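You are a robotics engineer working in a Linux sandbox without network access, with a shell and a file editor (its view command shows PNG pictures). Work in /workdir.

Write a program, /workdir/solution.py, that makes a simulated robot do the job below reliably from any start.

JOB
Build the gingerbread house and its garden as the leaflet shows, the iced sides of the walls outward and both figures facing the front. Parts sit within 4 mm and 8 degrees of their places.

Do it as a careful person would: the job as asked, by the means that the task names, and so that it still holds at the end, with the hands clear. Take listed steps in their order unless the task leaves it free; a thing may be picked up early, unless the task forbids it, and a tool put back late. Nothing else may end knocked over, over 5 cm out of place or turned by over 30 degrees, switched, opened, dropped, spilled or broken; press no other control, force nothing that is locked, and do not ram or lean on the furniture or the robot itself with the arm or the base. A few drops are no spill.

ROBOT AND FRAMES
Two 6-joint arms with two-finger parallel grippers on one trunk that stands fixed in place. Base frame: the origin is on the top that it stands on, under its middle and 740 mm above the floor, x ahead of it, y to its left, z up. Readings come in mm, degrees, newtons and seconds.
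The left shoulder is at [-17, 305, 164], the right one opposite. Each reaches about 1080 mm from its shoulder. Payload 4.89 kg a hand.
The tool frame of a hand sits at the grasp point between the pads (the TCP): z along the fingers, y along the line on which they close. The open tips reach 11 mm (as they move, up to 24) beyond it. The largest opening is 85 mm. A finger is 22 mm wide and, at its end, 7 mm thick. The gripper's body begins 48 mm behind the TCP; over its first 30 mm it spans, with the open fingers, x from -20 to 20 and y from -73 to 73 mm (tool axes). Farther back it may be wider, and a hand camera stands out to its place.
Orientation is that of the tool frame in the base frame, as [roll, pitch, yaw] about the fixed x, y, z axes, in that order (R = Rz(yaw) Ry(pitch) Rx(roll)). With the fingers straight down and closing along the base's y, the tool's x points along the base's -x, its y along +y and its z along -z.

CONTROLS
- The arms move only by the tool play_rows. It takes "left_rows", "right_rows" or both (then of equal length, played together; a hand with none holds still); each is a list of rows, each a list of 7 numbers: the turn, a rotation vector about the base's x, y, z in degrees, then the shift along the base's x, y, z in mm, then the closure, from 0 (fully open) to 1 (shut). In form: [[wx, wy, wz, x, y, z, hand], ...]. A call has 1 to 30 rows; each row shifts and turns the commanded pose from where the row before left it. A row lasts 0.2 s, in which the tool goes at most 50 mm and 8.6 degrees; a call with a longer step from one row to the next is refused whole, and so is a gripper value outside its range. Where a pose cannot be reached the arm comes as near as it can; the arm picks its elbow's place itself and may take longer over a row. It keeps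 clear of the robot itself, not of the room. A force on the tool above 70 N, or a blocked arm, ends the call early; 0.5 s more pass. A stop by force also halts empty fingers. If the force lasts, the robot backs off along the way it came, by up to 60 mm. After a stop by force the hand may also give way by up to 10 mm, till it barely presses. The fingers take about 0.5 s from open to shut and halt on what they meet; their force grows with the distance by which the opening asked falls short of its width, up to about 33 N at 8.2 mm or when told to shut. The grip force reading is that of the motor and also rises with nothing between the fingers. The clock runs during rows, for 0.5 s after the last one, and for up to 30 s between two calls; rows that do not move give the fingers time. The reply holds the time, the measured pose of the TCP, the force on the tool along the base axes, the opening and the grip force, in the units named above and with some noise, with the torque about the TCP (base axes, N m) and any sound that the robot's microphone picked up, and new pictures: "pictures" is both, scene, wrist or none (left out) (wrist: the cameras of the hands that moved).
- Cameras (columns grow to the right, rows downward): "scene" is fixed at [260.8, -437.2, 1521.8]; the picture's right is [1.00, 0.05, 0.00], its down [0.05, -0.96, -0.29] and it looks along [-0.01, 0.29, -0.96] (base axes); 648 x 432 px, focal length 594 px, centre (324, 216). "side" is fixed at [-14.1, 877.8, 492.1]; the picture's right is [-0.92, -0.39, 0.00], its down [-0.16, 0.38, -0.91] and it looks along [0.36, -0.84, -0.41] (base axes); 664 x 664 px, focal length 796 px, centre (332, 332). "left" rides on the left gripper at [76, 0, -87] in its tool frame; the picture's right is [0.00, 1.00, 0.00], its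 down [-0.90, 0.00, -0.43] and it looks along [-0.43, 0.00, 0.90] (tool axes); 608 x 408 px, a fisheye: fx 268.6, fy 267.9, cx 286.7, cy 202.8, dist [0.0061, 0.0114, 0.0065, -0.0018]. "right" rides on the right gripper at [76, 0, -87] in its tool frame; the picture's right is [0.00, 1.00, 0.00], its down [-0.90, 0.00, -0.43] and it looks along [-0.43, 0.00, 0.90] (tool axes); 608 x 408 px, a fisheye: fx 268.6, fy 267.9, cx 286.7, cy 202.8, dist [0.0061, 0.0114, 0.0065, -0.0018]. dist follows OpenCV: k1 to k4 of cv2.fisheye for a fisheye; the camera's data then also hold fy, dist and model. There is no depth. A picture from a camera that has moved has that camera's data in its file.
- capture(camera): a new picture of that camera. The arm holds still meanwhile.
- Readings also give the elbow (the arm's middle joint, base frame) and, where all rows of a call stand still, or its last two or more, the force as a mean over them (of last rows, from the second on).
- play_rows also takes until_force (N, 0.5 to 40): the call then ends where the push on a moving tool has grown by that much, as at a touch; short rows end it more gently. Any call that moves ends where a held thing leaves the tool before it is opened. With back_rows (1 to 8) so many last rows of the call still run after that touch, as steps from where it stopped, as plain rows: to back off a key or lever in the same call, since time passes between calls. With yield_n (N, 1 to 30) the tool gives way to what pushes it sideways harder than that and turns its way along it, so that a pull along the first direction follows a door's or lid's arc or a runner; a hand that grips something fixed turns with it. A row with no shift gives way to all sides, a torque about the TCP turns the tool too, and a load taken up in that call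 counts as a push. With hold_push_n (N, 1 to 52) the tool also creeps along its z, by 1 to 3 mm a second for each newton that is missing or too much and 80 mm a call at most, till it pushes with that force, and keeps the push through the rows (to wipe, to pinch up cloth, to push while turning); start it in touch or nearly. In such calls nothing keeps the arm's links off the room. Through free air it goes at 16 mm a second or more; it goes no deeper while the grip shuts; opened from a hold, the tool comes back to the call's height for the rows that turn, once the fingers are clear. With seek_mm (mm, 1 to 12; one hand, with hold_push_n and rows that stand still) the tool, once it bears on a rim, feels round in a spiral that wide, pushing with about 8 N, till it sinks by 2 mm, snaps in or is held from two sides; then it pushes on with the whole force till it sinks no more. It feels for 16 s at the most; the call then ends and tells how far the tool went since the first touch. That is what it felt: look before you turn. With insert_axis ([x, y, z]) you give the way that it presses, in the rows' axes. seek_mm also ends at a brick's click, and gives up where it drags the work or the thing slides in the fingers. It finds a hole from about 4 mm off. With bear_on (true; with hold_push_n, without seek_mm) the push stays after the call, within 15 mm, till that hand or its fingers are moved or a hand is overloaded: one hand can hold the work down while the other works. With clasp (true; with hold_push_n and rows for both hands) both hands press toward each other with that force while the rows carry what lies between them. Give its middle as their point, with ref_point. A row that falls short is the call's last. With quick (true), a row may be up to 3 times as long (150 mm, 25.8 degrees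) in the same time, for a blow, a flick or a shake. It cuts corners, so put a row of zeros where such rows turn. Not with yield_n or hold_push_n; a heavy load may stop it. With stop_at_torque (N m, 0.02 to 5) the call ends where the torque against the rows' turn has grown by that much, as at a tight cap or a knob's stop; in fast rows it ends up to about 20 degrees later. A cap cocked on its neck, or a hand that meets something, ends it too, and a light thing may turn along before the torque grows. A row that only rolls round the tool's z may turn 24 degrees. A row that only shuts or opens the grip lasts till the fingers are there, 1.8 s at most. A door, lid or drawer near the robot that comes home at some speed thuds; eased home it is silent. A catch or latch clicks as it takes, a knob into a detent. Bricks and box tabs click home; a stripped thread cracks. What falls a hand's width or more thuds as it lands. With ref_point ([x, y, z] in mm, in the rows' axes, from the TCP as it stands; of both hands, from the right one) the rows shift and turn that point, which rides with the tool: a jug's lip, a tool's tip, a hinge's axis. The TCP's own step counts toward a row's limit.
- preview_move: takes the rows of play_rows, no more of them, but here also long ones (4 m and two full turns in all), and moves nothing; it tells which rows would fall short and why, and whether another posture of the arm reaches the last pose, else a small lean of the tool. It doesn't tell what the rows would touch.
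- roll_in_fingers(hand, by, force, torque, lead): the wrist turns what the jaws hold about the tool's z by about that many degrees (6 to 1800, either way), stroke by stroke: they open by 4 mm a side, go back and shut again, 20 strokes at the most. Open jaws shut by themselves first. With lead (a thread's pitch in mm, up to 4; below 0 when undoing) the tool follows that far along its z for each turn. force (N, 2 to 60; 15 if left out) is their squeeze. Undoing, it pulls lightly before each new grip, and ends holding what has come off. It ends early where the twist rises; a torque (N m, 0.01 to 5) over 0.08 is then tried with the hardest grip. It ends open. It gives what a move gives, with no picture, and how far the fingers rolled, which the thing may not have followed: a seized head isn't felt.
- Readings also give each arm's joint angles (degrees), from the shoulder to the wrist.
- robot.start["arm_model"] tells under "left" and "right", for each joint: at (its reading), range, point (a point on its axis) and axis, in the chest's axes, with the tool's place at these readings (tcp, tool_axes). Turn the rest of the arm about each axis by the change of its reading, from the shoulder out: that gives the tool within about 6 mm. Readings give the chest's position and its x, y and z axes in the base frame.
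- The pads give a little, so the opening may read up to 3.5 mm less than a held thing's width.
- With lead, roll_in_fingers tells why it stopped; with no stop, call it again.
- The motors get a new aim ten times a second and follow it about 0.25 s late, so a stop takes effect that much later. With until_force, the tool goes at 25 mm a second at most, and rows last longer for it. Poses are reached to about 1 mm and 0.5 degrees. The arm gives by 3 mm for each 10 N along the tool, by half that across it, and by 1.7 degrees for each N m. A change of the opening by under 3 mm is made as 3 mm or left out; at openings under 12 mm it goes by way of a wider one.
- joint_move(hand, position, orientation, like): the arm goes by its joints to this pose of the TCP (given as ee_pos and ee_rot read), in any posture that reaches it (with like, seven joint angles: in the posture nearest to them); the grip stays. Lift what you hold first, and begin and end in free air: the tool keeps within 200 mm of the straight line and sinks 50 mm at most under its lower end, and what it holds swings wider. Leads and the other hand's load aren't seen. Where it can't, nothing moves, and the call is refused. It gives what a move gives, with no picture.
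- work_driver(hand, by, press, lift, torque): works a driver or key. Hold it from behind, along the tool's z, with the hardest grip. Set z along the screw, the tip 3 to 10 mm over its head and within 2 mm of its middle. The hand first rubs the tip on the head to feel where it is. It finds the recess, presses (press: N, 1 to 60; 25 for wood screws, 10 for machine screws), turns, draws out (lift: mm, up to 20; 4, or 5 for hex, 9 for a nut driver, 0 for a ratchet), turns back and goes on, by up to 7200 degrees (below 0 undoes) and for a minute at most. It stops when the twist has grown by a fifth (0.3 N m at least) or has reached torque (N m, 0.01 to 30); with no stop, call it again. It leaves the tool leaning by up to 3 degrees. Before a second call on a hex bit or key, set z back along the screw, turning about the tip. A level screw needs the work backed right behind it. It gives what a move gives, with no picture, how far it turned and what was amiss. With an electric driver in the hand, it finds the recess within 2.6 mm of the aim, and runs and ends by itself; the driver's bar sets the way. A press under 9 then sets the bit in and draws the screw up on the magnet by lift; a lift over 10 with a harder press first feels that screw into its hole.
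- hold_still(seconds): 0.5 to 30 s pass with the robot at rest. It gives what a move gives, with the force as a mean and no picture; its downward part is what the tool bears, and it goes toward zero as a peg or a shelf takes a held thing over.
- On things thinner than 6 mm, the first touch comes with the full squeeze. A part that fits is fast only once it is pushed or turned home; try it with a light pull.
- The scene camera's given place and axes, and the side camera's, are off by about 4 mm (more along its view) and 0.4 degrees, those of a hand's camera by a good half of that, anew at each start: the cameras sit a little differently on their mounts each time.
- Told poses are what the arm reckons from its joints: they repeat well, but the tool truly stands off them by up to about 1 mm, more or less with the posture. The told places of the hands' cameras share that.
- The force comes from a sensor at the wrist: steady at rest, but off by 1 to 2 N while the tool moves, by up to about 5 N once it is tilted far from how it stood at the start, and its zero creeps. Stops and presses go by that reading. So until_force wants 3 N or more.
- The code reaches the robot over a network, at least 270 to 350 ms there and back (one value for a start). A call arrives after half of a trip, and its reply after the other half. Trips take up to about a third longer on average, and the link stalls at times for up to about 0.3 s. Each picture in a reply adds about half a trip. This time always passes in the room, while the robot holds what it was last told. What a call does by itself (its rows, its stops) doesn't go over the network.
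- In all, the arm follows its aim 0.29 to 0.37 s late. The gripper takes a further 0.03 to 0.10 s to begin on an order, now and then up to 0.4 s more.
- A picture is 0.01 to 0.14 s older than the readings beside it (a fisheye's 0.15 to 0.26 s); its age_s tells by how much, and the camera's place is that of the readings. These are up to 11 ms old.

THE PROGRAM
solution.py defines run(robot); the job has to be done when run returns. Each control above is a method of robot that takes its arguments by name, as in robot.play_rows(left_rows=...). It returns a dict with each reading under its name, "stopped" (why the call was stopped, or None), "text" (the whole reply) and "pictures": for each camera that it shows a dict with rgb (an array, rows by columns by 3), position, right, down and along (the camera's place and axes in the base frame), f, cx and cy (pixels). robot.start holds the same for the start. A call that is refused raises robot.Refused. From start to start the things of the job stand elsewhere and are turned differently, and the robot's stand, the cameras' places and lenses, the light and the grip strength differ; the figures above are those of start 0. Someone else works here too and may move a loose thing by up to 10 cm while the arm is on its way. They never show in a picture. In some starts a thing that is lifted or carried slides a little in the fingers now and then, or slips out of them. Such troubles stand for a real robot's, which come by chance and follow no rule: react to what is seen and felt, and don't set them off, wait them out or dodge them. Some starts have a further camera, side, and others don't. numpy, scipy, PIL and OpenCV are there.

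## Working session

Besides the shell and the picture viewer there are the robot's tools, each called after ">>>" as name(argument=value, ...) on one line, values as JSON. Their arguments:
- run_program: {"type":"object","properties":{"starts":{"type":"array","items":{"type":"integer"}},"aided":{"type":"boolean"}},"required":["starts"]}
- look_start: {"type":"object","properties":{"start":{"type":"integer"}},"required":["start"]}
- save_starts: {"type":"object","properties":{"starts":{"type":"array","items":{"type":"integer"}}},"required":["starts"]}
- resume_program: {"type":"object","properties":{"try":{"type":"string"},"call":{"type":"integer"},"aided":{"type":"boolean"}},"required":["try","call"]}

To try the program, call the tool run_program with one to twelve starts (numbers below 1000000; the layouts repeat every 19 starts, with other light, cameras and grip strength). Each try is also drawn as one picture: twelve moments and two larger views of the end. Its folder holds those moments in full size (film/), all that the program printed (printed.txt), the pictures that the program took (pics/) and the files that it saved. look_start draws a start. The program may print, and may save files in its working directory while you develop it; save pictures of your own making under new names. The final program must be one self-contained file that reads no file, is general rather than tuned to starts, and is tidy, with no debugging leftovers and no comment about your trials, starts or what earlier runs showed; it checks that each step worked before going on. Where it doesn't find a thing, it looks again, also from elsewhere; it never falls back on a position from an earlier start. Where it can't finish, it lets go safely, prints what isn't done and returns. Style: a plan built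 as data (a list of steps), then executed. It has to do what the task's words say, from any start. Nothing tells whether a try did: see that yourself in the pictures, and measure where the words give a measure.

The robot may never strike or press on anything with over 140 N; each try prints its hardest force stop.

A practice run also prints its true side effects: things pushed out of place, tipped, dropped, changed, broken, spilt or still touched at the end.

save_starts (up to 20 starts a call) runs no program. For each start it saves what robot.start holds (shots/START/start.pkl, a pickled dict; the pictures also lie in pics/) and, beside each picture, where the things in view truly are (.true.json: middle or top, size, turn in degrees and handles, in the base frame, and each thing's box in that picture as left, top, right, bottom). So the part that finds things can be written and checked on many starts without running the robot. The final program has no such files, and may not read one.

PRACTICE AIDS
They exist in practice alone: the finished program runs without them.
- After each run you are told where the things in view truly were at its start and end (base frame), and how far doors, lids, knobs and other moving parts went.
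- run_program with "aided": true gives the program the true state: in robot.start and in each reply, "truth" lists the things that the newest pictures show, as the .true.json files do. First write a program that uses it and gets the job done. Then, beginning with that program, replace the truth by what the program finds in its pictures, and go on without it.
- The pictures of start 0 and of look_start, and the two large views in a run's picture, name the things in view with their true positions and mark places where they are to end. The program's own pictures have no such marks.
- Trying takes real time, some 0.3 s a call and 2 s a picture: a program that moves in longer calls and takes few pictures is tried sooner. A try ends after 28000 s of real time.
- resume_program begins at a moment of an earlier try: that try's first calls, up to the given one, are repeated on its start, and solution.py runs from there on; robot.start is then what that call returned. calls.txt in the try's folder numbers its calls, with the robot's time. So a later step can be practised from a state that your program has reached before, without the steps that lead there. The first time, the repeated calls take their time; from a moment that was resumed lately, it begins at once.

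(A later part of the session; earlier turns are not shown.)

>>> run_program(starts=[20,23,26,32,21,30,33,35,6,9,17,0], aided=true)

```text
start 20: the program ran to its end; ended at 655 s after 177 calls; force stops 0; side effects: none; picture: runs/016_start20/film.png
truly, at the start (base frame, mm): iced house board middle [247.0, 150.0, 13.0], turned -89.0 degrees; gingerbread gable middle [347.0, 384.0, 60.0], turned -92.0 degrees; gingerbread gable middle [347.0, -93.0, 60.0], turned -90.0 degrees; gingerbread wall middle [300.0, 364.0, 36.0], turned -92.0 degrees; gingerbread wall middle [301.0, -71.0, 36.0], turned -90.0 degrees; forked tree half middle [303.0, 448.0, 38.0], turned -92.0 degrees; forked tree half middle [301.0, -155.0, 38.0], turned -90.0 degrees; pointed tree half middle [351.0, 496.0, 46.0], turned -92.0 degrees; pointed tree half middle [347.0, -205.0, 46.0], turned -90.0 degrees; gingerbread man middle [305.0, 510.0, 40.0], turned -92.0 degrees; snowman biscuit middle [301.0, -217.0, 41.0], turned -90.0 degrees; biscuit fence middle [201.0, 497.0, 26.0], turned -92.0 degrees; biscuit fence middle [197.0, -201.0, 26.0], turned -90.0 degrees; gingerbread roof panel middle [193.0, 386.0, 20.0], turned -92.0 degrees; lollipop middle [156.0, 541.0, 18.0], turned 27.0 degrees; gingerbread roof panel middle [193.0, -89.0, 20.0], turned -90.0 degrees
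truly, at the end (base frame, mm): iced house board middle [247.0, 150.0, 13.0], turned -89.0 degrees; gingerbread gable middle [347.0, 384.0, 60.0], turned -92.0 degrees; gingerbread gable middle [347.0, -93.0, 60.0], turned -90.0 degrees; gingerbread wall middle [300.0, 364.0, 36.0], turned -92.0 degrees; gingerbread wall middle [301.0, -71.0, 36.0], turned -90.0 degrees; forked tree half middle [303.0, 448.0, 38.0], turned -92.0 degrees; forked tree half middle [301.0, -155.0, 38.0], turned -90.0 degrees; pointed tree half middle [351.0, 496.0, 46.0], turned -92.0 degrees; pointed tree half middle [347.0, -205.0, 46.0], turned -90.0 degrees; gingerbread man middle [305.0, 510.0, 40.0], turned -92.0 degrees; snowman biscuit middle [301.0, -217.0, 41.0], turned -90.0 degrees; biscuit fence middle [158.0, 53.0, 30.0], turned 91.0 degrees; biscuit fence middle [156.0, 244.0, 30.0], turned 91.0 degrees; gingerbread roof panel middle [193.0, 386.0, 20.0], turned -92.0 degrees; lollipop middle [262.0, 604.0, 7.0], turned 55.0 degrees; gingerbread roof panel middle [193.0, -89.0, 20.0], turned -90.0 degrees

start 23: the program ran to its end; ended at 826 s after 283 calls; force stops 0; side effects: none; picture: runs/016_start23/film.png
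truly, at the start (base frame, mm): iced house board middle [271.0, 123.0, 13.0], turned -175.0 degrees; gingerbread gable middle [346.0, 388.0, 60.0], turned -88.0 degrees; gingerbread gable middle [347.0, -93.0, 60.0], turned -90.0 degrees; gingerbread wall middle [301.0, 365.0, 36.0], turned -88.0 degrees; gingerbread wall middle [301.0, -71.0, 36.0], turned -90.0 degrees; forked tree half middle [298.0, 449.0, 38.0], turned -88.0 degrees; forked tree half middle [301.0, -155.0, 38.0], turned -90.0 degrees; pointed tree half middle [342.0, 500.0, 46.0], turned -88.0 degrees; pointed tree half middle [347.0, -205.0, 46.0], turned -90.0 degrees; gingerbread man middle [296.0, 510.0, 40.0], turned -88.0 degrees; snowman biscuit middle [301.0, -217.0, 41.0], turned -90.0 degrees; biscuit fence middle [192.0, 491.0, 26.0], turned -88.0 degrees; biscuit fence middle [197.0, -201.0, 26.0], turned -90.0 degrees; gingerbread roof panel middle [245.0, 331.0, 20.0], turned 94.0 degrees; lollipop middle [257.0, 546.0, 18.0], turned -21.0 degrees; gingerbread roof panel middle [193.0, -89.0, 20.0], turned -90.0 degrees
truly, at the end (base frame, mm): iced house board middle [271.0, 123.0, 13.0], turned -175.0 degrees; gingerbread gable middle [346.0, 388.0, 60.0], turned -88.0 degrees; gingerbread gable middle [347.0, -93.0, 60.0], turned -90.0 degrees; gingerbread wall middle [301.0, 365.0, 36.0], turned -88.0 degrees; gingerbread wall middle [301.0, -71.0, 36.0], turned -90.0 degrees; forked tree half middle [298.0, 449.0, 38.0], turned -88.0 degrees; forked tree half middle [301.0, -155.0, 38.0], turned -90.0 degrees; pointed tree half middle [342.0, 500.0, 46.0], turned -88.0 degrees; pointed tree half middle [347.0, -205.0, 46.0], turned -90.0 degrees; gingerbread man middle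 [295.0, 510.0, 40.0], turned -88.0 degrees; snowman biscuit middle [301.0, -217.0, 41.0], turned -90.0 degrees; biscuit fence middle [169.0, 205.0, 30.0], turned -175.0 degrees; biscuit fence middle [360.0, 220.0, 30.0], turned -176.0 degrees; gingerbread roof panel middle [245.0, 331.0, 20.0], turned 94.0 degrees; lollipop middle [375.0, 163.0, 41.0], turned 18.0 degrees; gingerbread roof panel middle [193.0, -89.0, 20.0], turned -90.0 degrees

start 26: the program ran to its end; ended at 984 s after 334 calls; force stops 0; side effects: none; picture: runs/016_start26/film.png
truly, at the start (base frame, mm): iced house board middle [304.0, 97.0, 13.0], turned -89.0 degrees; gingerbread gable middle [381.0, 338.0, 60.0], turned -93.0 degrees; gingerbread gable middle [410.0, -142.0, 60.0], turned -89.0 degrees; gingerbread wall middle [334.0, 318.0, 36.0], turned -93.0 degrees; gingerbread wall middle [363.0, -121.0, 36.0], turned -89.0 degrees; forked tree half middle [338.0, 402.0, 38.0], turned -93.0 degrees; forked tree half middle [365.0, -205.0, 38.0], turned -89.0 degrees; pointed tree half middle [386.0, 450.0, 46.0], turned -93.0 degrees; pointed tree half middle [412.0, -254.0, 46.0], turned -89.0 degrees; gingerbread man middle [341.0, 464.0, 40.0], turned -93.0 degrees; snowman biscuit middle [366.0, -267.0, 41.0], turned -89.0 degrees; biscuit fence middle [236.0, 453.0, 26.0], turned -93.0 degrees; biscuit fence middle [262.0, -253.0, 26.0], turned -89.0 degrees; gingerbread roof panel middle [227.0, 341.0, 20.0], turned -93.0 degrees; lollipop middle [203.0, 486.0, 18.0], turned 4.0 degrees; gingerbread roof panel middle [256.0, -141.0, 20.0], turned -89.0 degrees
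truly, at the end (base frame, mm): iced house board middle [304.0, 97.0, 13.0], turned -89.0 degrees; gingerbread gable middle [381.0, 338.0, 60.0], turned -93.0 degrees; gingerbread gable middle [410.0, -142.0, 60.0], turned -89.0 degrees; gingerbread wall middle [334.0, 318.0, 36.0], turned -93.0 degrees; gingerbread wall middle [363.0, -121.0, 36.0], turned -89.0 degrees; forked tree half middle [338.0, 402.0, 38.0], turned -93.0 degrees; forked tree half middle [365.0, -205.0, 38.0], turned -89.0 degrees; pointed tree half middle [386.0, 450.0, 46.0], turned -93.0 degrees; pointed tree half middle [412.0, -254.0, 46.0], turned -89.0 degrees; gingerbread man middle [341.0, 464.0, 40.0], turned -93.0 degrees; snowman biscuit middle [366.0, -267.0, 41.0], turned -89.0 degrees; biscuit fence middle [216.0, -1.0, 30.0], turned -89.0 degrees; biscuit fence middle [212.0, 191.0, 30.0], turned 91.0 degrees; gingerbread roof panel middle [227.0, 341.0, 20.0], turned -93.0 degrees; lollipop middle [268.0, 206.0, 41.0], turned 18.0 degrees; gingerbread roof panel middle [256.0, -141.0, 20.0], turned -89.0 degrees

start 32: the program ran to its end; ended at 875 s after 298 calls; force stops 0; side effects: none; picture: runs/016_start32/film.png
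truly, at the start (base frame, mm): iced house board middle [297.0, 102.0, 13.0], turned -90.0 degrees; gingerbread gable middle [391.0, 341.0, 60.0], turned -93.0 degrees; gingerbread gable middle [385.0, -133.0, 60.0], turned -90.0 degrees; gingerbread wall middle [344.0, 321.0, 36.0], turned -93.0 degrees; gingerbread wall middle [339.0, -111.0, 36.0], turned -90.0 degrees; forked tree half middle [348.0, 405.0, 38.0], turned -93.0 degrees; forked tree half middle [339.0, -195.0, 38.0], turned -90.0 degrees; pointed tree half middle [396.0, 453.0, 46.0], turned -93.0 degrees; pointed tree half middle [385.0, -245.0, 46.0], turned -90.0 degrees; gingerbread man middle [351.0, 467.0, 40.0], turned -93.0 degrees; snowman biscuit middle [339.0, -257.0, 41.0], turned -90.0 degrees; biscuit fence middle [246.0, 456.0, 26.0], turned -93.0 degrees; biscuit fence middle [235.0, -240.0, 26.0], turned -90.0 degrees; gingerbread roof panel middle [237.0, 345.0, 20.0], turned -93.0 degrees; lollipop middle [285.0, 486.0, 18.0], turned -53.0 degrees; gingerbread roof panel middle [231.0, -128.0, 20.0], turned -90.0 degrees
truly, at the end (base frame, mm): iced house board middle [297.0, 102.0, 13.0], turned -90.0 degrees; gingerbread gable middle [391.0, 341.0, 60.0], turned -93.0 degrees; gingerbread gable middle [385.0, -133.0, 60.0], turned -90.0 degrees; gingerbread wall middle [344.0, 321.0, 36.0], turned -93.0 degrees; gingerbread wall middle [339.0, -111.0, 36.0], turned -90.0 degrees; forked tree half middle [348.0, 405.0, 38.0], turned -93.0 degrees; forked tree half middle [339.0, -195.0, 38.0], turned -90.0 degrees; pointed tree half middle [396.0, 453.0, 46.0], turned -93.0 degrees; pointed tree half middle [385.0, -245.0, 46.0], turned -90.0 degrees; gingerbread man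 middle [351.0, 467.0, 40.0], turned -93.0 degrees; snowman biscuit middle [339.0, -257.0, 41.0], turned -90.0 degrees; biscuit fence middle [207.0, 5.0, 30.0], turned -90.0 degrees; biscuit fence middle [206.0, 197.0, 30.0], turned -89.0 degrees; gingerbread roof panel middle [237.0, 345.0, 20.0], turned -93.0 degrees; lollipop middle [261.0, 210.0, 41.0], turned -123.0 degrees; gingerbread roof panel middle [231.0, -128.0, 20.0], turned -90.0 degrees

start 21: the program ran to its end; ended at 1281 s after 406 calls; force stops 0; side effects: none; picture: runs/016_start21/film.png
truly, at the start (base frame, mm): iced house board middle [255.0, 100.0, 13.0], turned -90.0 degrees; gingerbread gable middle [347.0, 333.0, 60.0], turned -93.0 degrees; gingerbread gable middle [347.0, -143.0, 60.0], turned -90.0 degrees; gingerbread wall middle [300.0, 314.0, 36.0], turned -93.0 degrees; gingerbread wall middle [301.0, -121.0, 36.0], turned -90.0 degrees; forked tree half middle [305.0, 398.0, 38.0], turned -93.0 degrees; forked tree half middle [301.0, -205.0, 38.0], turned -90.0 degrees; pointed tree half middle [353.0, 445.0, 46.0], turned -93.0 degrees; pointed tree half middle [347.0, -255.0, 46.0], turned -90.0 degrees; gingerbread man middle [308.0, 459.0, 40.0], turned -93.0 degrees; snowman biscuit middle [301.0, -267.0, 41.0], turned -90.0 degrees; biscuit fence middle [203.0, 449.0, 26.0], turned -93.0 degrees; biscuit fence middle [197.0, -251.0, 26.0], turned -90.0 degrees; gingerbread roof panel middle [193.0, 337.0, 20.0], turned -93.0 degrees; lollipop middle [255.0, 454.0, 37.0], turned -93.0 degrees; gingerbread roof panel middle [176.0, -123.0, 20.0], turned -95.0 degrees
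truly, at the end (base frame, mm): iced house board middle [255.0, 100.0, 13.0], turned -90.0 degrees; gingerbread gable middle [347.0, 333.0, 60.0], turned -93.0 degrees; gingerbread gable middle [347.0, -143.0, 60.0], turned -90.0 degrees; gingerbread wall middle [300.0, 314.0, 36.0], turned -93.0 degrees; gingerbread wall middle [301.0, -121.0, 36.0], turned -90.0 degrees; forked tree half middle [305.0, 398.0, 38.0], turned -93.0 degrees; forked tree half middle [301.0, -205.0, 38.0], turned -90.0 degrees; pointed tree half middle [353.0, 445.0, 46.0], turned -93.0 degrees; pointed tree half middle [347.0, -255.0, 46.0], turned -90.0 degrees; gingerbread man middle [308.0, 459.0, 40.0], turned -93.0 degrees; snowman biscuit middle [301.0, -267.0, 41.0], turned -90.0 degrees; biscuit fence middle [165.0, 4.0, 30.0], turned -90.0 degrees; biscuit fence middle [165.0, 196.0, 30.0], turned 90.0 degrees; gingerbread roof panel middle [193.0, 337.0, 20.0], turned -93.0 degrees; lollipop middle [224.0, 206.0, 41.0], turned -39.0 degrees; gingerbread roof panel middle [176.0, -123.0, 20.0], turned -95.0 degrees

start 30: the program ran to its end; ended at 1055 s after 340 calls; force stops 0; side effects: none; picture: runs/016_start30/film.png
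truly, at the start (base frame, mm): iced house board middle [294.0, 51.0, 13.0], turned -92.0 degrees; gingerbread gable middle [388.0, 297.0, 60.0], turned -88.0 degrees; gingerbread gable middle [380.0, -194.0, 60.0], turned -89.0 degrees; gingerbread wall middle [342.0, 274.0, 36.0], turned -88.0 degrees; gingerbread wall middle [334.0, -172.0, 36.0], turned -89.0 degrees; forked tree half middle [340.0, 358.0, 38.0], turned -88.0 degrees; forked tree half middle [335.0, -256.0, 38.0], turned -89.0 degrees; pointed tree half middle [385.0, 409.0, 46.0], turned -88.0 degrees; pointed tree half middle [382.0, -306.0, 46.0], turned -89.0 degrees; gingerbread man middle [339.0, 420.0, 40.0], turned -88.0 degrees; snowman biscuit middle [336.0, -318.0, 41.0], turned -89.0 degrees; biscuit fence middle [235.0, 401.0, 26.0], turned -88.0 degrees; biscuit fence middle [232.0, -304.0, 26.0], turned -89.0 degrees; gingerbread roof panel middle [234.0, 289.0, 20.0], turned -88.0 degrees; lollipop middle [287.0, 410.0, 37.0], turned -89.0 degrees; gingerbread roof panel middle [226.0, -192.0, 20.0], turned -89.0 degrees
truly, at the end (base frame, mm): iced house board middle [294.0, 51.0, 13.0], turned -92.0 degrees; gingerbread gable middle [388.0, 297.0, 60.0], turned -88.0 degrees; gingerbread gable middle [380.0, -194.0, 60.0], turned -89.0 degrees; gingerbread wall middle [342.0, 274.0, 36.0], turned -88.0 degrees; gingerbread wall middle [334.0, -172.0, 36.0], turned -89.0 degrees; forked tree half middle [340.0, 358.0, 38.0], turned -88.0 degrees; forked tree half middle [335.0, -256.0, 38.0], turned -89.0 degrees; pointed tree half middle [385.0, 409.0, 46.0], turned -88.0 degrees; pointed tree half middle [382.0, -306.0, 46.0], turned -89.0 degrees; gingerbread man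 middle [339.0, 420.0, 40.0], turned -88.0 degrees; snowman biscuit middle [336.0, -318.0, 41.0], turned -89.0 degrees; biscuit fence middle [208.0, 151.0, 30.0], turned 88.0 degrees; biscuit fence middle [200.0, -41.0, 30.0], turned 88.0 degrees; gingerbread roof panel middle [234.0, 289.0, 20.0], turned -88.0 degrees; lollipop middle [267.0, 159.0, 41.0], turned -102.0 degrees; gingerbread roof panel middle [226.0, -192.0, 20.0], turned -89.0 degrees

start 33: the program ran to its end; ended at 857 s after 291 calls; force stops 0; side effects: none; picture: runs/016_start33/film.png
truly, at the start (base frame, mm): iced house board middle [255.0, 150.0, 13.0], turned -90.0 degrees; gingerbread gable middle [347.0, 393.0, 60.0], turned -90.0 degrees; gingerbread gable middle [345.0, -95.0, 60.0], turned -90.0 degrees; gingerbread wall middle [301.0, 371.0, 36.0], turned -90.0 degrees; gingerbread wall middle [299.0, -73.0, 36.0], turned -90.0 degrees; forked tree half middle [301.0, 455.0, 38.0], turned -90.0 degrees; forked tree half middle [299.0, -157.0, 38.0], turned -90.0 degrees; pointed tree half middle [347.0, 505.0, 46.0], turned -90.0 degrees; pointed tree half middle [345.0, -207.0, 46.0], turned -90.0 degrees; gingerbread man middle [301.0, 517.0, 40.0], turned -90.0 degrees; snowman biscuit middle [299.0, -219.0, 41.0], turned -90.0 degrees; biscuit fence middle [197.0, 501.0, 26.0], turned -90.0 degrees; biscuit fence middle [195.0, -203.0, 26.0], turned -90.0 degrees; gingerbread roof panel middle [231.0, 387.0, 20.0], turned 89.0 degrees; lollipop middle [249.0, 509.0, 37.0], turned -90.0 degrees; gingerbread roof panel middle [191.0, -91.0, 20.0], turned -90.0 degrees
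truly, at the end (base frame, mm): iced house board middle [192.0, 141.0, 13.0], turned -90.0 degrees; gingerbread gable middle [347.0, 393.0, 60.0], turned -90.0 degrees; gingerbread gable middle [345.0, -95.0, 60.0], turned -90.0 degrees; gingerbread wall middle [301.0, 371.0, 36.0], turned -90.0 degrees; gingerbread wall middle [299.0, -73.0, 36.0], turned -90.0 degrees; forked tree half middle [301.0, 455.0, 38.0], turned -90.0 degrees; forked tree half middle [299.0, -157.0, 38.0], turned -90.0 degrees; pointed tree half middle [347.0, 505.0, 46.0], turned -90.0 degrees; pointed tree half middle [345.0, -207.0, 46.0], turned -90.0 degrees; gingerbread man middle [301.0, 517.0, 40.0], turned -90.0 degrees; snowman biscuit middle [299.0, -219.0, 41.0], turned -90.0 degrees; biscuit fence middle [283.0, 642.0, 4.0], turned -68.0 degrees; biscuit fence middle [102.0, 236.0, 30.0], turned 91.0 degrees; gingerbread roof panel middle [231.0, 387.0, 20.0], turned 89.0 degrees; lollipop middle [156.0, 246.0, 41.0], turned 44.0 degrees; gingerbread roof panel middle [191.0, -91.0, 20.0], turned -90.0 degrees

start 35: the program ran to its end; ended at 832 s after 279 calls; force stops 0; side effects: none; picture: runs/016_start35/film.png
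truly, at the start (base frame, mm): iced house board middle [285.0, 97.0, 13.0], turned -87.0 degrees; gingerbread gable middle [381.0, 337.0, 60.0], turned -92.0 degrees; gingerbread gable middle [397.0, -143.0, 60.0], turned -90.0 degrees; gingerbread wall middle [334.0, 317.0, 36.0], turned -92.0 degrees; gingerbread wall middle [351.0, -121.0, 36.0], turned -90.0 degrees; forked tree half middle [337.0, 400.0, 38.0], turned -92.0 degrees; forked tree half middle [351.0, -205.0, 38.0], turned -90.0 degrees; pointed tree half middle [384.0, 449.0, 46.0], turned -92.0 degrees; pointed tree half middle [397.0, -255.0, 46.0], turned -90.0 degrees; gingerbread man middle [339.0, 462.0, 40.0], turned -92.0 degrees; snowman biscuit middle [351.0, -267.0, 41.0], turned -90.0 degrees; biscuit fence middle [234.0, 450.0, 26.0], turned -92.0 degrees; biscuit fence middle [247.0, -251.0, 26.0], turned -90.0 degrees; gingerbread roof panel middle [227.0, 338.0, 20.0], turned -92.0 degrees; lollipop middle [286.0, 456.0, 37.0], turned -92.0 degrees; gingerbread roof panel middle [243.0, -139.0, 20.0], turned -90.0 degrees
truly, at the end (base frame, mm): iced house board middle [285.0, 97.0, 13.0], turned -87.0 degrees; gingerbread gable middle [381.0, 337.0, 60.0], turned -92.0 degrees; gingerbread gable middle [397.0, -143.0, 60.0], turned -90.0 degrees; gingerbread wall middle [334.0, 317.0, 36.0], turned -92.0 degrees; gingerbread wall middle [351.0, -121.0, 36.0], turned -90.0 degrees; forked tree half middle [337.0, 400.0, 38.0], turned -92.0 degrees; forked tree half middle [351.0, -205.0, 38.0], turned -90.0 degrees; pointed tree half middle [384.0, 449.0, 46.0], turned -92.0 degrees; pointed tree half middle [397.0, -255.0, 46.0], turned -90.0 degrees; gingerbread man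 middle [339.0, 462.0, 40.0], turned -92.0 degrees; snowman biscuit middle [351.0, -267.0, 41.0], turned -90.0 degrees; biscuit fence middle [234.0, 450.0, 26.0], turned -92.0 degrees; biscuit fence middle [190.0, 188.0, 30.0], turned 94.0 degrees; gingerbread roof panel middle [227.0, 338.0, 20.0], turned -92.0 degrees; lollipop middle [245.0, 205.0, 41.0], turned -160.0 degrees; gingerbread roof panel middle [243.0, -139.0, 20.0], turned -90.0 degrees

start 6: the program ran to its end; ended at 911 s after 312 calls; force stops 0; side effects: gb lolly0 broken; picture: runs/016_start6/film.png
truly, at the start (base frame, mm): iced house board middle [246.0, 51.0, 13.0], turned -90.0 degrees; gingerbread gable middle [348.0, 292.0, 60.0], turned -89.0 degrees; gingerbread gable middle [347.0, -193.0, 60.0], turned -90.0 degrees; gingerbread wall middle [302.0, 269.0, 36.0], turned -89.0 degrees; gingerbread wall middle [301.0, -171.0, 36.0], turned -90.0 degrees; forked tree half middle [301.0, 353.0, 38.0], turned -89.0 degrees; forked tree half middle [301.0, -255.0, 38.0], turned -90.0 degrees; pointed tree half middle [346.0, 404.0, 46.0], turned -89.0 degrees; pointed tree half middle [347.0, -305.0, 46.0], turned -90.0 degrees; gingerbread man middle [300.0, 415.0, 40.0], turned -89.0 degrees; snowman biscuit middle [301.0, -317.0, 41.0], turned -90.0 degrees; biscuit fence middle [196.0, 398.0, 26.0], turned -89.0 degrees; biscuit fence middle [197.0, -301.0, 26.0], turned -90.0 degrees; gingerbread roof panel middle [194.0, 286.0, 20.0], turned -89.0 degrees; lollipop middle [248.0, 406.0, 37.0], turned -89.0 degrees; gingerbread roof panel middle [193.0, -189.0, 20.0], turned -90.0 degrees
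truly, at the end (base frame, mm): iced house board middle [246.0, 51.0, 13.0], turned -90.0 degrees; gingerbread gable middle [348.0, 292.0, 60.0], turned -89.0 degrees; gingerbread gable middle [347.0, -193.0, 60.0], turned -90.0 degrees; gingerbread wall middle [302.0, 269.0, 36.0], turned -89.0 degrees; gingerbread wall middle [301.0, -171.0, 36.0], turned -90.0 degrees; forked tree half middle [301.0, 353.0, 38.0], turned -89.0 degrees; forked tree half middle [301.0, -255.0, 38.0], turned -90.0 degrees; pointed tree half middle [346.0, 404.0, 46.0], turned -89.0 degrees; pointed tree half middle [347.0, -305.0, 46.0], turned -90.0 degrees; gingerbread man middle [300.0, 415.0, 40.0], turned -89.0 degrees; snowman biscuit middle [301.0, -317.0, 41.0], turned -90.0 degrees; biscuit fence middle [156.0, -45.0, 30.0], turned -90.0 degrees; biscuit fence middle [156.0, 147.0, 30.0], turned 90.0 degrees; gingerbread roof panel middle [194.0, 286.0, 20.0], turned -89.0 degrees; lollipop middle [212.0, 159.0, 41.0], turned -138.0 degrees; gingerbread roof panel middle [193.0, -189.0, 20.0], turned -90.0 degrees

start 9: the program ran to its end; ended at 99 s after 27 calls; force stops 0; side effects: none; picture: runs/016_start9/film.png
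truly, at the start (base frame, mm): iced house board middle [241.0, 150.0, 13.0], turned -93.0 degrees; gingerbread gable middle [340.0, 396.0, 60.0], turned -88.0 degrees; gingerbread gable middle [347.0, -93.0, 60.0], turned -90.0 degrees; gingerbread wall middle [295.0, 372.0, 36.0], turned -88.0 degrees; gingerbread wall middle [301.0, -71.0, 36.0], turned -90.0 degrees; forked tree half middle [293.0, 456.0, 38.0], turned -88.0 degrees; forked tree half middle [301.0, -155.0, 38.0], turned -90.0 degrees; pointed tree half middle [337.0, 508.0, 46.0], turned -88.0 degrees; pointed tree half middle [347.0, -205.0, 46.0], turned -90.0 degrees; gingerbread man middle [291.0, 518.0, 40.0], turned -88.0 degrees; snowman biscuit middle [301.0, -217.0, 41.0], turned -90.0 degrees; biscuit fence middle [188.0, 500.0, 26.0], turned -88.0 degrees; biscuit fence middle [197.0, -201.0, 26.0], turned -90.0 degrees; gingerbread roof panel middle [186.0, 388.0, 20.0], turned -88.0 degrees; lollipop middle [234.0, 553.0, 10.0], turned 178.0 degrees; gingerbread roof panel middle [193.0, -89.0, 20.0], turned -90.0 degrees
truly, at the end (base frame, mm): iced house board middle [241.0, 150.0, 13.0], turned -93.0 degrees; gingerbread gable middle [340.0, 396.0, 60.0], turned -88.0 degrees; gingerbread gable middle [347.0, -93.0, 60.0], turned -90.0 degrees; gingerbread wall middle [295.0, 372.0, 36.0], turned -88.0 degrees; gingerbread wall middle [301.0, -71.0, 36.0], turned -90.0 degrees; forked tree half middle [293.0, 456.0, 38.0], turned -88.0 degrees; forked tree half middle [301.0, -155.0, 38.0], turned -90.0 degrees; pointed tree half middle [337.0, 508.0, 46.0], turned -88.0 degrees; pointed tree half middle [347.0, -205.0, 46.0], turned -90.0 degrees; gingerbread man middle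 [291.0, 518.0, 40.0], turned -88.0 degrees; snowman biscuit middle [301.0, -217.0, 41.0], turned -90.0 degrees; biscuit fence middle [188.0, 500.0, 26.0], turned -88.0 degrees; biscuit fence middle [197.0, -201.0, 26.0], turned -90.0 degrees; gingerbread roof panel middle [186.0, 388.0, 20.0], turned -88.0 degrees; lollipop middle [234.0, 553.0, 10.0], turned 178.0 degrees; gingerbread roof panel middle [193.0, -89.0, 20.0], turned -90.0 degrees
n
    B.calibrate(B.take_stock())
    ~~~~~~~~~~~^^^^^^^^^^^^^^^^
  File "solution.py", line 2114, in g
    r = f(self, *a, **k)
  File "solution.py", line 1600, in calibrate
    close += self.watch(arm, corners, close)
             ~~~~~~~~~~^^^^^^^^^^^^^^^^^^^^^
  File "solution.py", line 1647, in watch
    arm.follow(way)
    ~~~~~~~~~~^^^^^
  File "solution.py", line 1409, in follow
    self.arrive(skeleton(self.side, rows)[1], leeway=10)
    ~~~~~~~~~~~^^^^^^^^^^^^^^^^^^^^^^^^^^^^^^^^^^^^^^^^^
  File "solution.py", line 1332, in arrive
    raise Setback(f"the {self.name} arm did not arrive ({stopped or 'it fell short'})")
<run_path>.Setback: the right arm did not arrive (it fell short)

start 17: the program ran to its end; ended at 927 s after 324 calls; force stops 0; side effects: none; picture: runs/016_start17/film.png
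truly, at the start (base frame, mm): iced house board middle [305.0, 150.0, 13.0], turned -92.0 degrees; gingerbread gable middle [405.0, 389.0, 60.0], turned -93.0 degrees; gingerbread gable middle [397.0, -93.0, 60.0], turned -90.0 degrees; gingerbread wall middle [358.0, 369.0, 36.0], turned -93.0 degrees; gingerbread wall middle [351.0, -71.0, 36.0], turned -90.0 degrees; forked tree half middle [362.0, 453.0, 38.0], turned -93.0 degrees; forked tree half middle [351.0, -155.0, 38.0], turned -90.0 degrees; pointed tree half middle [411.0, 500.0, 46.0], turned -93.0 degrees; pointed tree half middle [397.0, -205.0, 46.0], turned -90.0 degrees; gingerbread man middle [365.0, 515.0, 40.0], turned -93.0 degrees; snowman biscuit middle [351.0, -217.0, 41.0], turned -90.0 degrees; biscuit fence middle [261.0, 504.0, 26.0], turned -93.0 degrees; biscuit fence middle [247.0, -201.0, 26.0], turned -90.0 degrees; gingerbread roof panel middle [251.0, 392.0, 20.0], turned -93.0 degrees; lollipop middle [153.0, 510.0, 7.0], turned -148.0 degrees; gingerbread roof panel middle [243.0, -89.0, 20.0], turned -90.0 degrees
truly, at the end (base frame, mm): iced house board middle [305.0, 150.0, 13.0], turned -92.0 degrees; gingerbread gable middle [405.0, 389.0, 60.0], turned -93.0 degrees; gingerbread gable middle [397.0, -93.0, 60.0], turned -90.0 degrees; gingerbread wall middle [358.0, 369.0, 36.0], turned -93.0 degrees; gingerbread wall middle [351.0, -71.0, 36.0], turned -90.0 degrees; forked tree half middle [362.0, 453.0, 38.0], turned -93.0 degrees; forked tree half middle [351.0, -155.0, 38.0], turned -90.0 degrees; pointed tree half middle [411.0, 500.0, 46.0], turned -93.0 degrees; pointed tree half middle [397.0, -205.0, 46.0], turned -90.0 degrees; gingerbread man middle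 [365.0, 515.0, 40.0], turned -93.0 degrees; snowman biscuit middle [351.0, -217.0, 41.0], turned -90.0 degrees; biscuit fence middle [218.0, 248.0, 30.0], turned 88.0 degrees; biscuit fence middle [212.0, 58.0, 30.0], turned 88.0 degrees; gingerbread roof panel middle [251.0, 392.0, 20.0], turned -93.0 degrees; lollipop middle [274.0, 260.0, 41.0], turned -99.0 degrees; gingerbread roof panel middle [243.0, -89.0, 20.0], turned -90.0 degrees

start 0: the program ran to its end; ended at 911 s after 318 calls; force stops 0; side effects: none; picture: runs/016_start0/film.png
truly, at the start (base frame, mm): iced house board middle [269.0, 64.0, 13.0], turned -5.0 degrees; gingerbread gable middle [365.0, 278.0, 60.0], turned -92.0 degrees; gingerbread gable middle [335.0, -189.0, 60.0], turned -89.0 degrees; gingerbread wall middle [318.0, 258.0, 36.0], turned -92.0 degrees; gingerbread wall middle [289.0, -168.0, 36.0], turned -89.0 degrees; forked tree half middle [321.0, 342.0, 38.0], turned -92.0 degrees; forked tree half middle [290.0, -251.0, 38.0], turned -89.0 degrees; pointed tree half middle [369.0, 390.0, 46.0], turned -92.0 degrees; pointed tree half middle [336.0, -301.0, 46.0], turned -89.0 degrees; gingerbread man middle [323.0, 404.0, 40.0], turned -92.0 degrees; snowman biscuit middle [290.0, -313.0, 41.0], turned -89.0 degrees; biscuit fence middle [218.0, 391.0, 26.0], turned -92.0 degrees; biscuit fence middle [186.0, -299.0, 26.0], turned -89.0 degrees; gingerbread roof panel middle [211.0, 279.0, 20.0], turned -92.0 degrees; lollipop middle [263.0, 415.0, 18.0], turned 163.0 degrees; gingerbread roof panel middle [181.0, -187.0, 20.0], turned -89.0 degrees
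truly, at the end (base frame, mm): iced house board middle [269.0, 64.0, 13.0], turned -5.0 degrees; gingerbread gable middle [365.0, 278.0, 60.0], turned -92.0 degrees; gingerbread gable middle [335.0, -189.0, 60.0], turned -89.0 degrees; gingerbread wall middle [318.0, 258.0, 36.0], turned -92.0 degrees; gingerbread wall middle [289.0, -168.0, 36.0], turned -89.0 degrees; forked tree half middle [321.0, 342.0, 38.0], turned -92.0 degrees; forked tree half middle [289.0, -251.0, 38.0], turned -89.0 degrees; pointed tree half middle [369.0, 390.0, 46.0], turned -92.0 degrees; pointed tree half middle [336.0, -301.0, 46.0], turned -89.0 degrees; gingerbread man middle [323.0, 404.0, 40.0], turned -92.0 degrees; snowman biscuit middle [290.0, -314.0, 41.0], turned -89.0 degrees; biscuit fence middle [357.0, -34.0, 30.0], turned 175.0 degrees; biscuit fence middle [166.0, -17.0, 30.0], turned -5.0 degrees; gingerbread roof panel middle [211.0, 279.0, 20.0], turned -92.0 degrees; lollipop middle [159.0, 39.0, 41.0], turned 164.0 degrees; gingerbread roof panel middle [181.0, -187.0, 20.0], turned -89.0 degrees
```

```bash
cd /workdir && for s in runs/016_*; do echo "== $s"; grep -E "RESULT|LATER|SETBACK" $s/log.txt | sed -E 's/ p[0-9]+ t[0-9]+//; s/RESULT //' | cut -c1-130 | uniq -f1 | head -14; done
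```

```text
== runs/016_start0
[65] o lean -2.8 grasps 1 tooltilt 50 d.z 0.76 askew -0.02 true 4 along -2.8 across 0.2 r 2.8
[131] p lean 0.0 grasps 2 tooltilt 29 d.z 0.48 askew -0.01 true -1 along -0.8 across 0.1 r 0.8
[161] o lean -1.8 grasps 2 tooltilt 5 d.z -0.07 askew 0.04 true 6 along -3.6 across -0.9 r 3.7
[194] p lean 1.0 grasps 3 tooltilt 1 d.z -0.01 askew -0.02 true -1 along 1.7 across 0.3 r 1.7
[225] o lean 1.8 grasps 3 tooltilt 6 d.z 0.10 askew -0.00 true 3 along 2.5 across 0.2 r 2.6
[256] p lean 2.8 grasps 4 tooltilt 4 d.z 0.05 askew 0.05 true -1 along 5.2 across -1.4 r 5.4
[312] LATER fences o true 4 r 3.1
[316] LATER fences p true -1 r 5.9
== runs/016_start17
[58] SETBACK the orange lollipop has shifted too far in the fingers
[91] o lean -1.8 grasps 1 tooltilt 18 d.z 0.30 askew 0.05 true 8 along -5.0 across -0.3 r 5.0
[129] p lean 0.0 grasps 1 tooltilt 4 d.z -0.06 askew 0.01 true -1 along -4.4 across 0.4 r 4.4
[160] o lean -2.8 grasps 2 tooltilt 8 d.z -0.13 askew 0.02 true 7 along -4.5 across -0.6 r 4.6
[173] SETBACK the left arm did not arrive (stopped in row 3 (left hand): the held thing left the tool; the commanded pose is now t
[197] p lean -1.8 grasps 2 tooltilt 6 d.z 0.11 askew 0.02 true -1 along -2.1 across 0.4 r 2.2
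[226] o lean 2.8 grasps 3 tooltilt 6 d.z -0.11 askew 0.02 true 3 along 2.6 across -0.7 r 2.7
[259] p lean 1.0 grasps 3 tooltilt 3 d.z 0.04 askew 0.01 true -1 along 4.9 across -2.2 r 5.4
[318] LATER fences o true 4 r 3.1
[322] LATER fences p true -1 r 6.2
== runs/016_start20
[62] SETBACK the right arm did not arrive (it fell short)
== runs/016_start21
[72] o lean 0.0 grasps 1 tooltilt 15 d.z -0.25 askew 0.05 true 10 along -2.3 across -5.5 r 5.9
[105] p lean 2.8 grasps 1 tooltilt 51 d.z -0.61 askew -0.61 true -1 along 4.5 across -1.8 r 4.9
[135] o lean 1.8 grasps 2 tooltilt 7 d.z 0.12 askew -0.01 true 11 along 0.8 across 0.9 r 1.2
[146] SETBACK the purple lollipop has slipped out of the fingers
[195] p lean -2.8 grasps 3 tooltilt 8 d.z 0.14 askew 0.01 true -1 along -2.5 across -0.3 r 2.5
[198] SETBACK the orange lollipop is not where it was
[340] p lean 1.0 grasps 4 tooltilt 5 d.z 0.08 askew 0.02 true -1 along 1.0 across -0.3 r 1.0
[399] LATER fences o true 11 r 6.9
[403] LATER fences p true -1 r 1.6
== runs/016_start23
[69] o lean 1.8 grasps 1 tooltilt 43 d.z -0.62 askew 0.37 true 5 along 2.7 across -1.0 r 2.9
[102] p lean 1.8 grasps 1 tooltilt 39 d.z 0.62 askew 0.09 true -1 along 1.7 across -3.3 r 3.7
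[131] o lean -2.8 grasps 2 tooltilt 6 d.z 0.10 askew 0.01 true 5 along -3.4 across -0.1 r 3.4
[159] p lean 0.0 grasps 2 tooltilt 7 d.z 0.12 askew -0.03 true -1 along -3.0 across 0.7 r 3.0
[190] o lean -1.8 grasps 3 tooltilt 6 d.z -0.11 askew -0.01 true 5 along -1.4 across 2.9 r 3.2
[220] p lean -1.8 grasps 3 tooltilt 3 d.z -0.05 askew 0.01 true -1 along -4.1 across 0.3 r 4.1
[275] LATER fences o true 6 r 4.5
[280] LATER fences p true -1 r 5.2
== runs/016_start26
[65] o lean 1.0 grasps 1 tooltilt 67 d.z -0.85 askew 0.68 true 8 along -4.4 across 2.7 r 5.2
[126] p lean -1.8 grasps 2 tooltilt 49 d.z -0.76 askew 0.01 true -1 along -1.8 across -1.1 r 2.1
[157] o lean -1.8 grasps 2 tooltilt 9 d.z -0.15 askew -0.00 true 5 along -2.8 across -0.1 r 2.8
[185] p lean 2.8 grasps 3 tooltilt 4 d.z -0.06 askew -0.00 true -1 along 5.7 across 0.1 r 5.7
[188] SETBACK the orange lollipop is not where it was
[242] o lean 1.8 grasps 3 tooltilt 8 d.z -0.13 askew 0.04 true 5 along 2.4 across -0.6 r 2.5
[271] p lean 1.8 grasps 4 tooltilt 9 d.z -0.16 askew -0.00 true -1 along 2.7 across 0.6 r 2.8
[328] LATER fences o true 7 r 4.3
[332] LATER fences p true -1 r 2.1
== runs/016_start30
[67] o lean -1.8 grasps 1 tooltilt 1 d.z 0.01 askew -0.01 true 2 along -1.4 across -0.3 r 1.5
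[105] p lean 0.0 grasps 1 tooltilt 72 d.z -0.93 askew 0.49 true -1 along -0.0 across -0.4 r 0.4
[128] SETBACK the orange lollipop does not go into its place
[139] SETBACK the orange lollipop has slipped out of the fingers
[190] o lean -2.8 grasps 3 tooltilt 6 d.z -0.10 askew 0.01 true 3 along -1.7 across 0.3 r 1.7
[219] p lean 2.8 grasps 2 tooltilt 1 d.z 0.01 askew 0.01 true -1 along 3.9 across 0.6 r 3.9
[251] o lean 1.0 grasps 4 tooltilt 2 d.z 0.04 askew 0.01 true 5 along 3.1 across -0.5 r 3.1
[280] p lean 1.8 grasps 3 tooltilt 6 d.z -0.09 askew 0.03 true -1 along 3.4 across 0.2 r 3.4
[334] LATER fences o true 7 r 5.1
[338] LATER fences p true -1 r 2.6
== runs/016_start32
[91] o lean 1.8 grasps 2 tooltilt 39 d.z -0.63 askew 0.02 true 4 along 2.3 across -1.2 r 2.6
[123] p lean 1.8 grasps 1 tooltilt 39 d.z 0.56 askew 0.34 true -1 along -4.9 across 2.0 r 5.2
[154] o lean -2.8 grasps 3 tooltilt 5 d.z -0.08 askew 0.01 true 4 along -2.6 across -0.0 r 2.6
[183] p lean 0.0 grasps 2 tooltilt 6 d.z -0.11 askew -0.01 true -1 along 2.8 across 5.0 r 5.7
[211] o lean 1.0 grasps 4 tooltilt 5 d.z -0.09 askew -0.00 true 3 along 2.3 across 0.7 r 2.4
[239] p lean -1.8 grasps 3 tooltilt 7 d.z 0.11 askew 0.02 true -1 along -3.5 across -2.3 r 4.2
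[292] LATER fences o true 3 r 2.3
[296] LATER fences p true -1 r 4.9
== runs/016_start33
[51] SETBACK the board is not where it was
[83] o lean 1.8 grasps 1 tooltilt 13 d.z -0.22 askew 0.01 true 2 along 2.1 across 0.4 r 2.1
[118] p lean 2.8 grasps 1 tooltilt 2 d.z -0.01 askew 0.03 true -1 along 4.8 across -0.7 r 4.9
[146] o lean 1.0 grasps 2 tooltilt 9 d.z 0.15 askew 0.02 true 0 along 0.1 across -0.5 r 0.5
[177] p lean 1.8 grasps 2 tooltilt 7 d.z 0.12 askew -0.03 true -1 along 2.5 across -0.1 r 2.5
[208] o lean 0.0 grasps 3 tooltilt 11 d.z 0.19 askew 0.02 true 8 along -5.4 across -1.0 r 5.5
[239] p lean -1.8 grasps 3 tooltilt 2 d.z 0.03 askew -0.01 true -1 along -4.0 across -2.1 r 4.5
[280] LATER fences o true 8 r 5.7
[284] LATER fences p true -1 r 4.5
== runs/016_start35
[66] o lean 0.0 grasps 1 tooltilt 5 d.z -0.09 askew 0.01 true 2 along -0.3 across -0.7 r 0.8
[102] p lean -1.8 grasps 1 tooltilt 54 d.z 0.81 askew -0.09 true -1 along -1.6 across 1.4 r 2.2
[131] o lean 2.8 grasps 2 tooltilt 2 d.z -0.01 askew 0.02 true 4 along 2.7 across -0.3 r 2.7
[159] p lean -2.8 grasps 2 tooltilt 3 d.z 0.06 askew -0.00 true -1 along -2.3 across 0.3 r 2.3
[188] o lean -1.8 grasps 3 tooltilt 2 d.z 0.03 askew -0.02 true 5 along -3.1 across 1.8 r 3.6
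[219] p lean 1.8 grasps 3 tooltilt 2 d.z 0.04 askew 0.00 true -1 along 2.5 across -0.3 r 2.5
[251] SETBACK the right arm did not arrive (it fell short)
[273] LATER fences o true 6 r 4.0
[277] LATER fences p true -1 r 2.6
== runs/016_start6
[65] o lean 2.8 grasps 1 tooltilt 9 d.z 0.16 askew -0.01 true 3 along 2.0 across -0.0 r 2.0
[103] p lean 1.0 grasps 1 tooltilt 17 d.z 0.30 askew 0.01 true -1 along 1.3 across 0.9 r 1.6
[136] o lean -2.8 grasps 2 tooltilt 1 d.z 0.02 askew 0.01 true 7 along -4.9 across -0.9 r 4.9
[166] p lean 1.8 grasps 2 tooltilt 1 d.z -0.01 askew -0.01 true -1 along 4.9 across 2.1 r 5.4
[169] SETBACK the orange lollipop is not where it was
[222] o lean 0.0 grasps 3 tooltilt 5 d.z 0.07 askew -0.05 true 0 along -0.6 across -0.3 r 0.6
[252] p lean -1.8 grasps 3 tooltilt 8 d.z 0.15 askew -0.01 true -1 along -3.1 across 1.8 r 3.6
[306] LATER fences o true 0 r 0.5
[310] LATER fences p true -1 r 5.5
== runs/016_start9
[27] SETBACK the right arm did not arrive (it fell short)
```

```bash
cd /workdir; ls; ls runs | tail -30; wc -l src/*.py; cp -r src tmp/src_016; cat dev/l.sh; cat dev/build.sh
```

```text
__pycache__
dev
pics
runs
shots
solution.py
src
start0
tmp
013_start8
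013_start9
014_start20
014_start23
014_start24
014_start26
014_start27
014_start29
014_start30
014_start31
014_start32
014_start33
014_start35
014_start37
015_start21
015_start30
015_start33
015_start35
016_start0
016_start17
016_start20
016_start21
016_start23
016_start26
016_start30
016_start32
016_start33
016_start35
016_start6
016_start9
    90 src/00_head.py
   134 src/10_solid.py
   172 src/20_kit.py
   184 src/25_plan.py
   307 src/30_vision.py
   134 src/35_search.py
   144 src/40_robot.py
   282 src/50_arm.py
   233 src/60_scene.py
   397 src/70_work.py
  2077 total
#!/bin/bash
# l.sh RUN pattern n : digest of the log from the first line that matches
awk -v p="$2" 'index($0,p){f=1} f' /workdir/runs/$1/log.txt | grep -v "^\[[^]]*\]        [a-z]" | sed -E 's/; (wall|gable|roof panel|forked tree half|pointed tree half|gingerbread man|snowman|candy stick|fence) [0-9.]+\/[0-9]+ (;|$| cpu)/;/g; s/ p[0-9]+ t[0-9]+//; s/ +/ /g; s/\[ /[/g; s/ cpu [0-9.]+//; s/lollipop/lol/g' | grep -v "fit [0-9] \(board\|tray\)[^;]*\(; tray[^;]*\)\?\(;.*\)\?$(echo $4)XX" | head -${3:-40} | cut -c1-${W:-190}
#!/bin/bash
# usage: build.sh [extra files...]   (no args: the final program)
cd /workdir; cat src/*.py "$@" > solution.py; python3 -m py_compile solution.py && wc -l solution.py
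```

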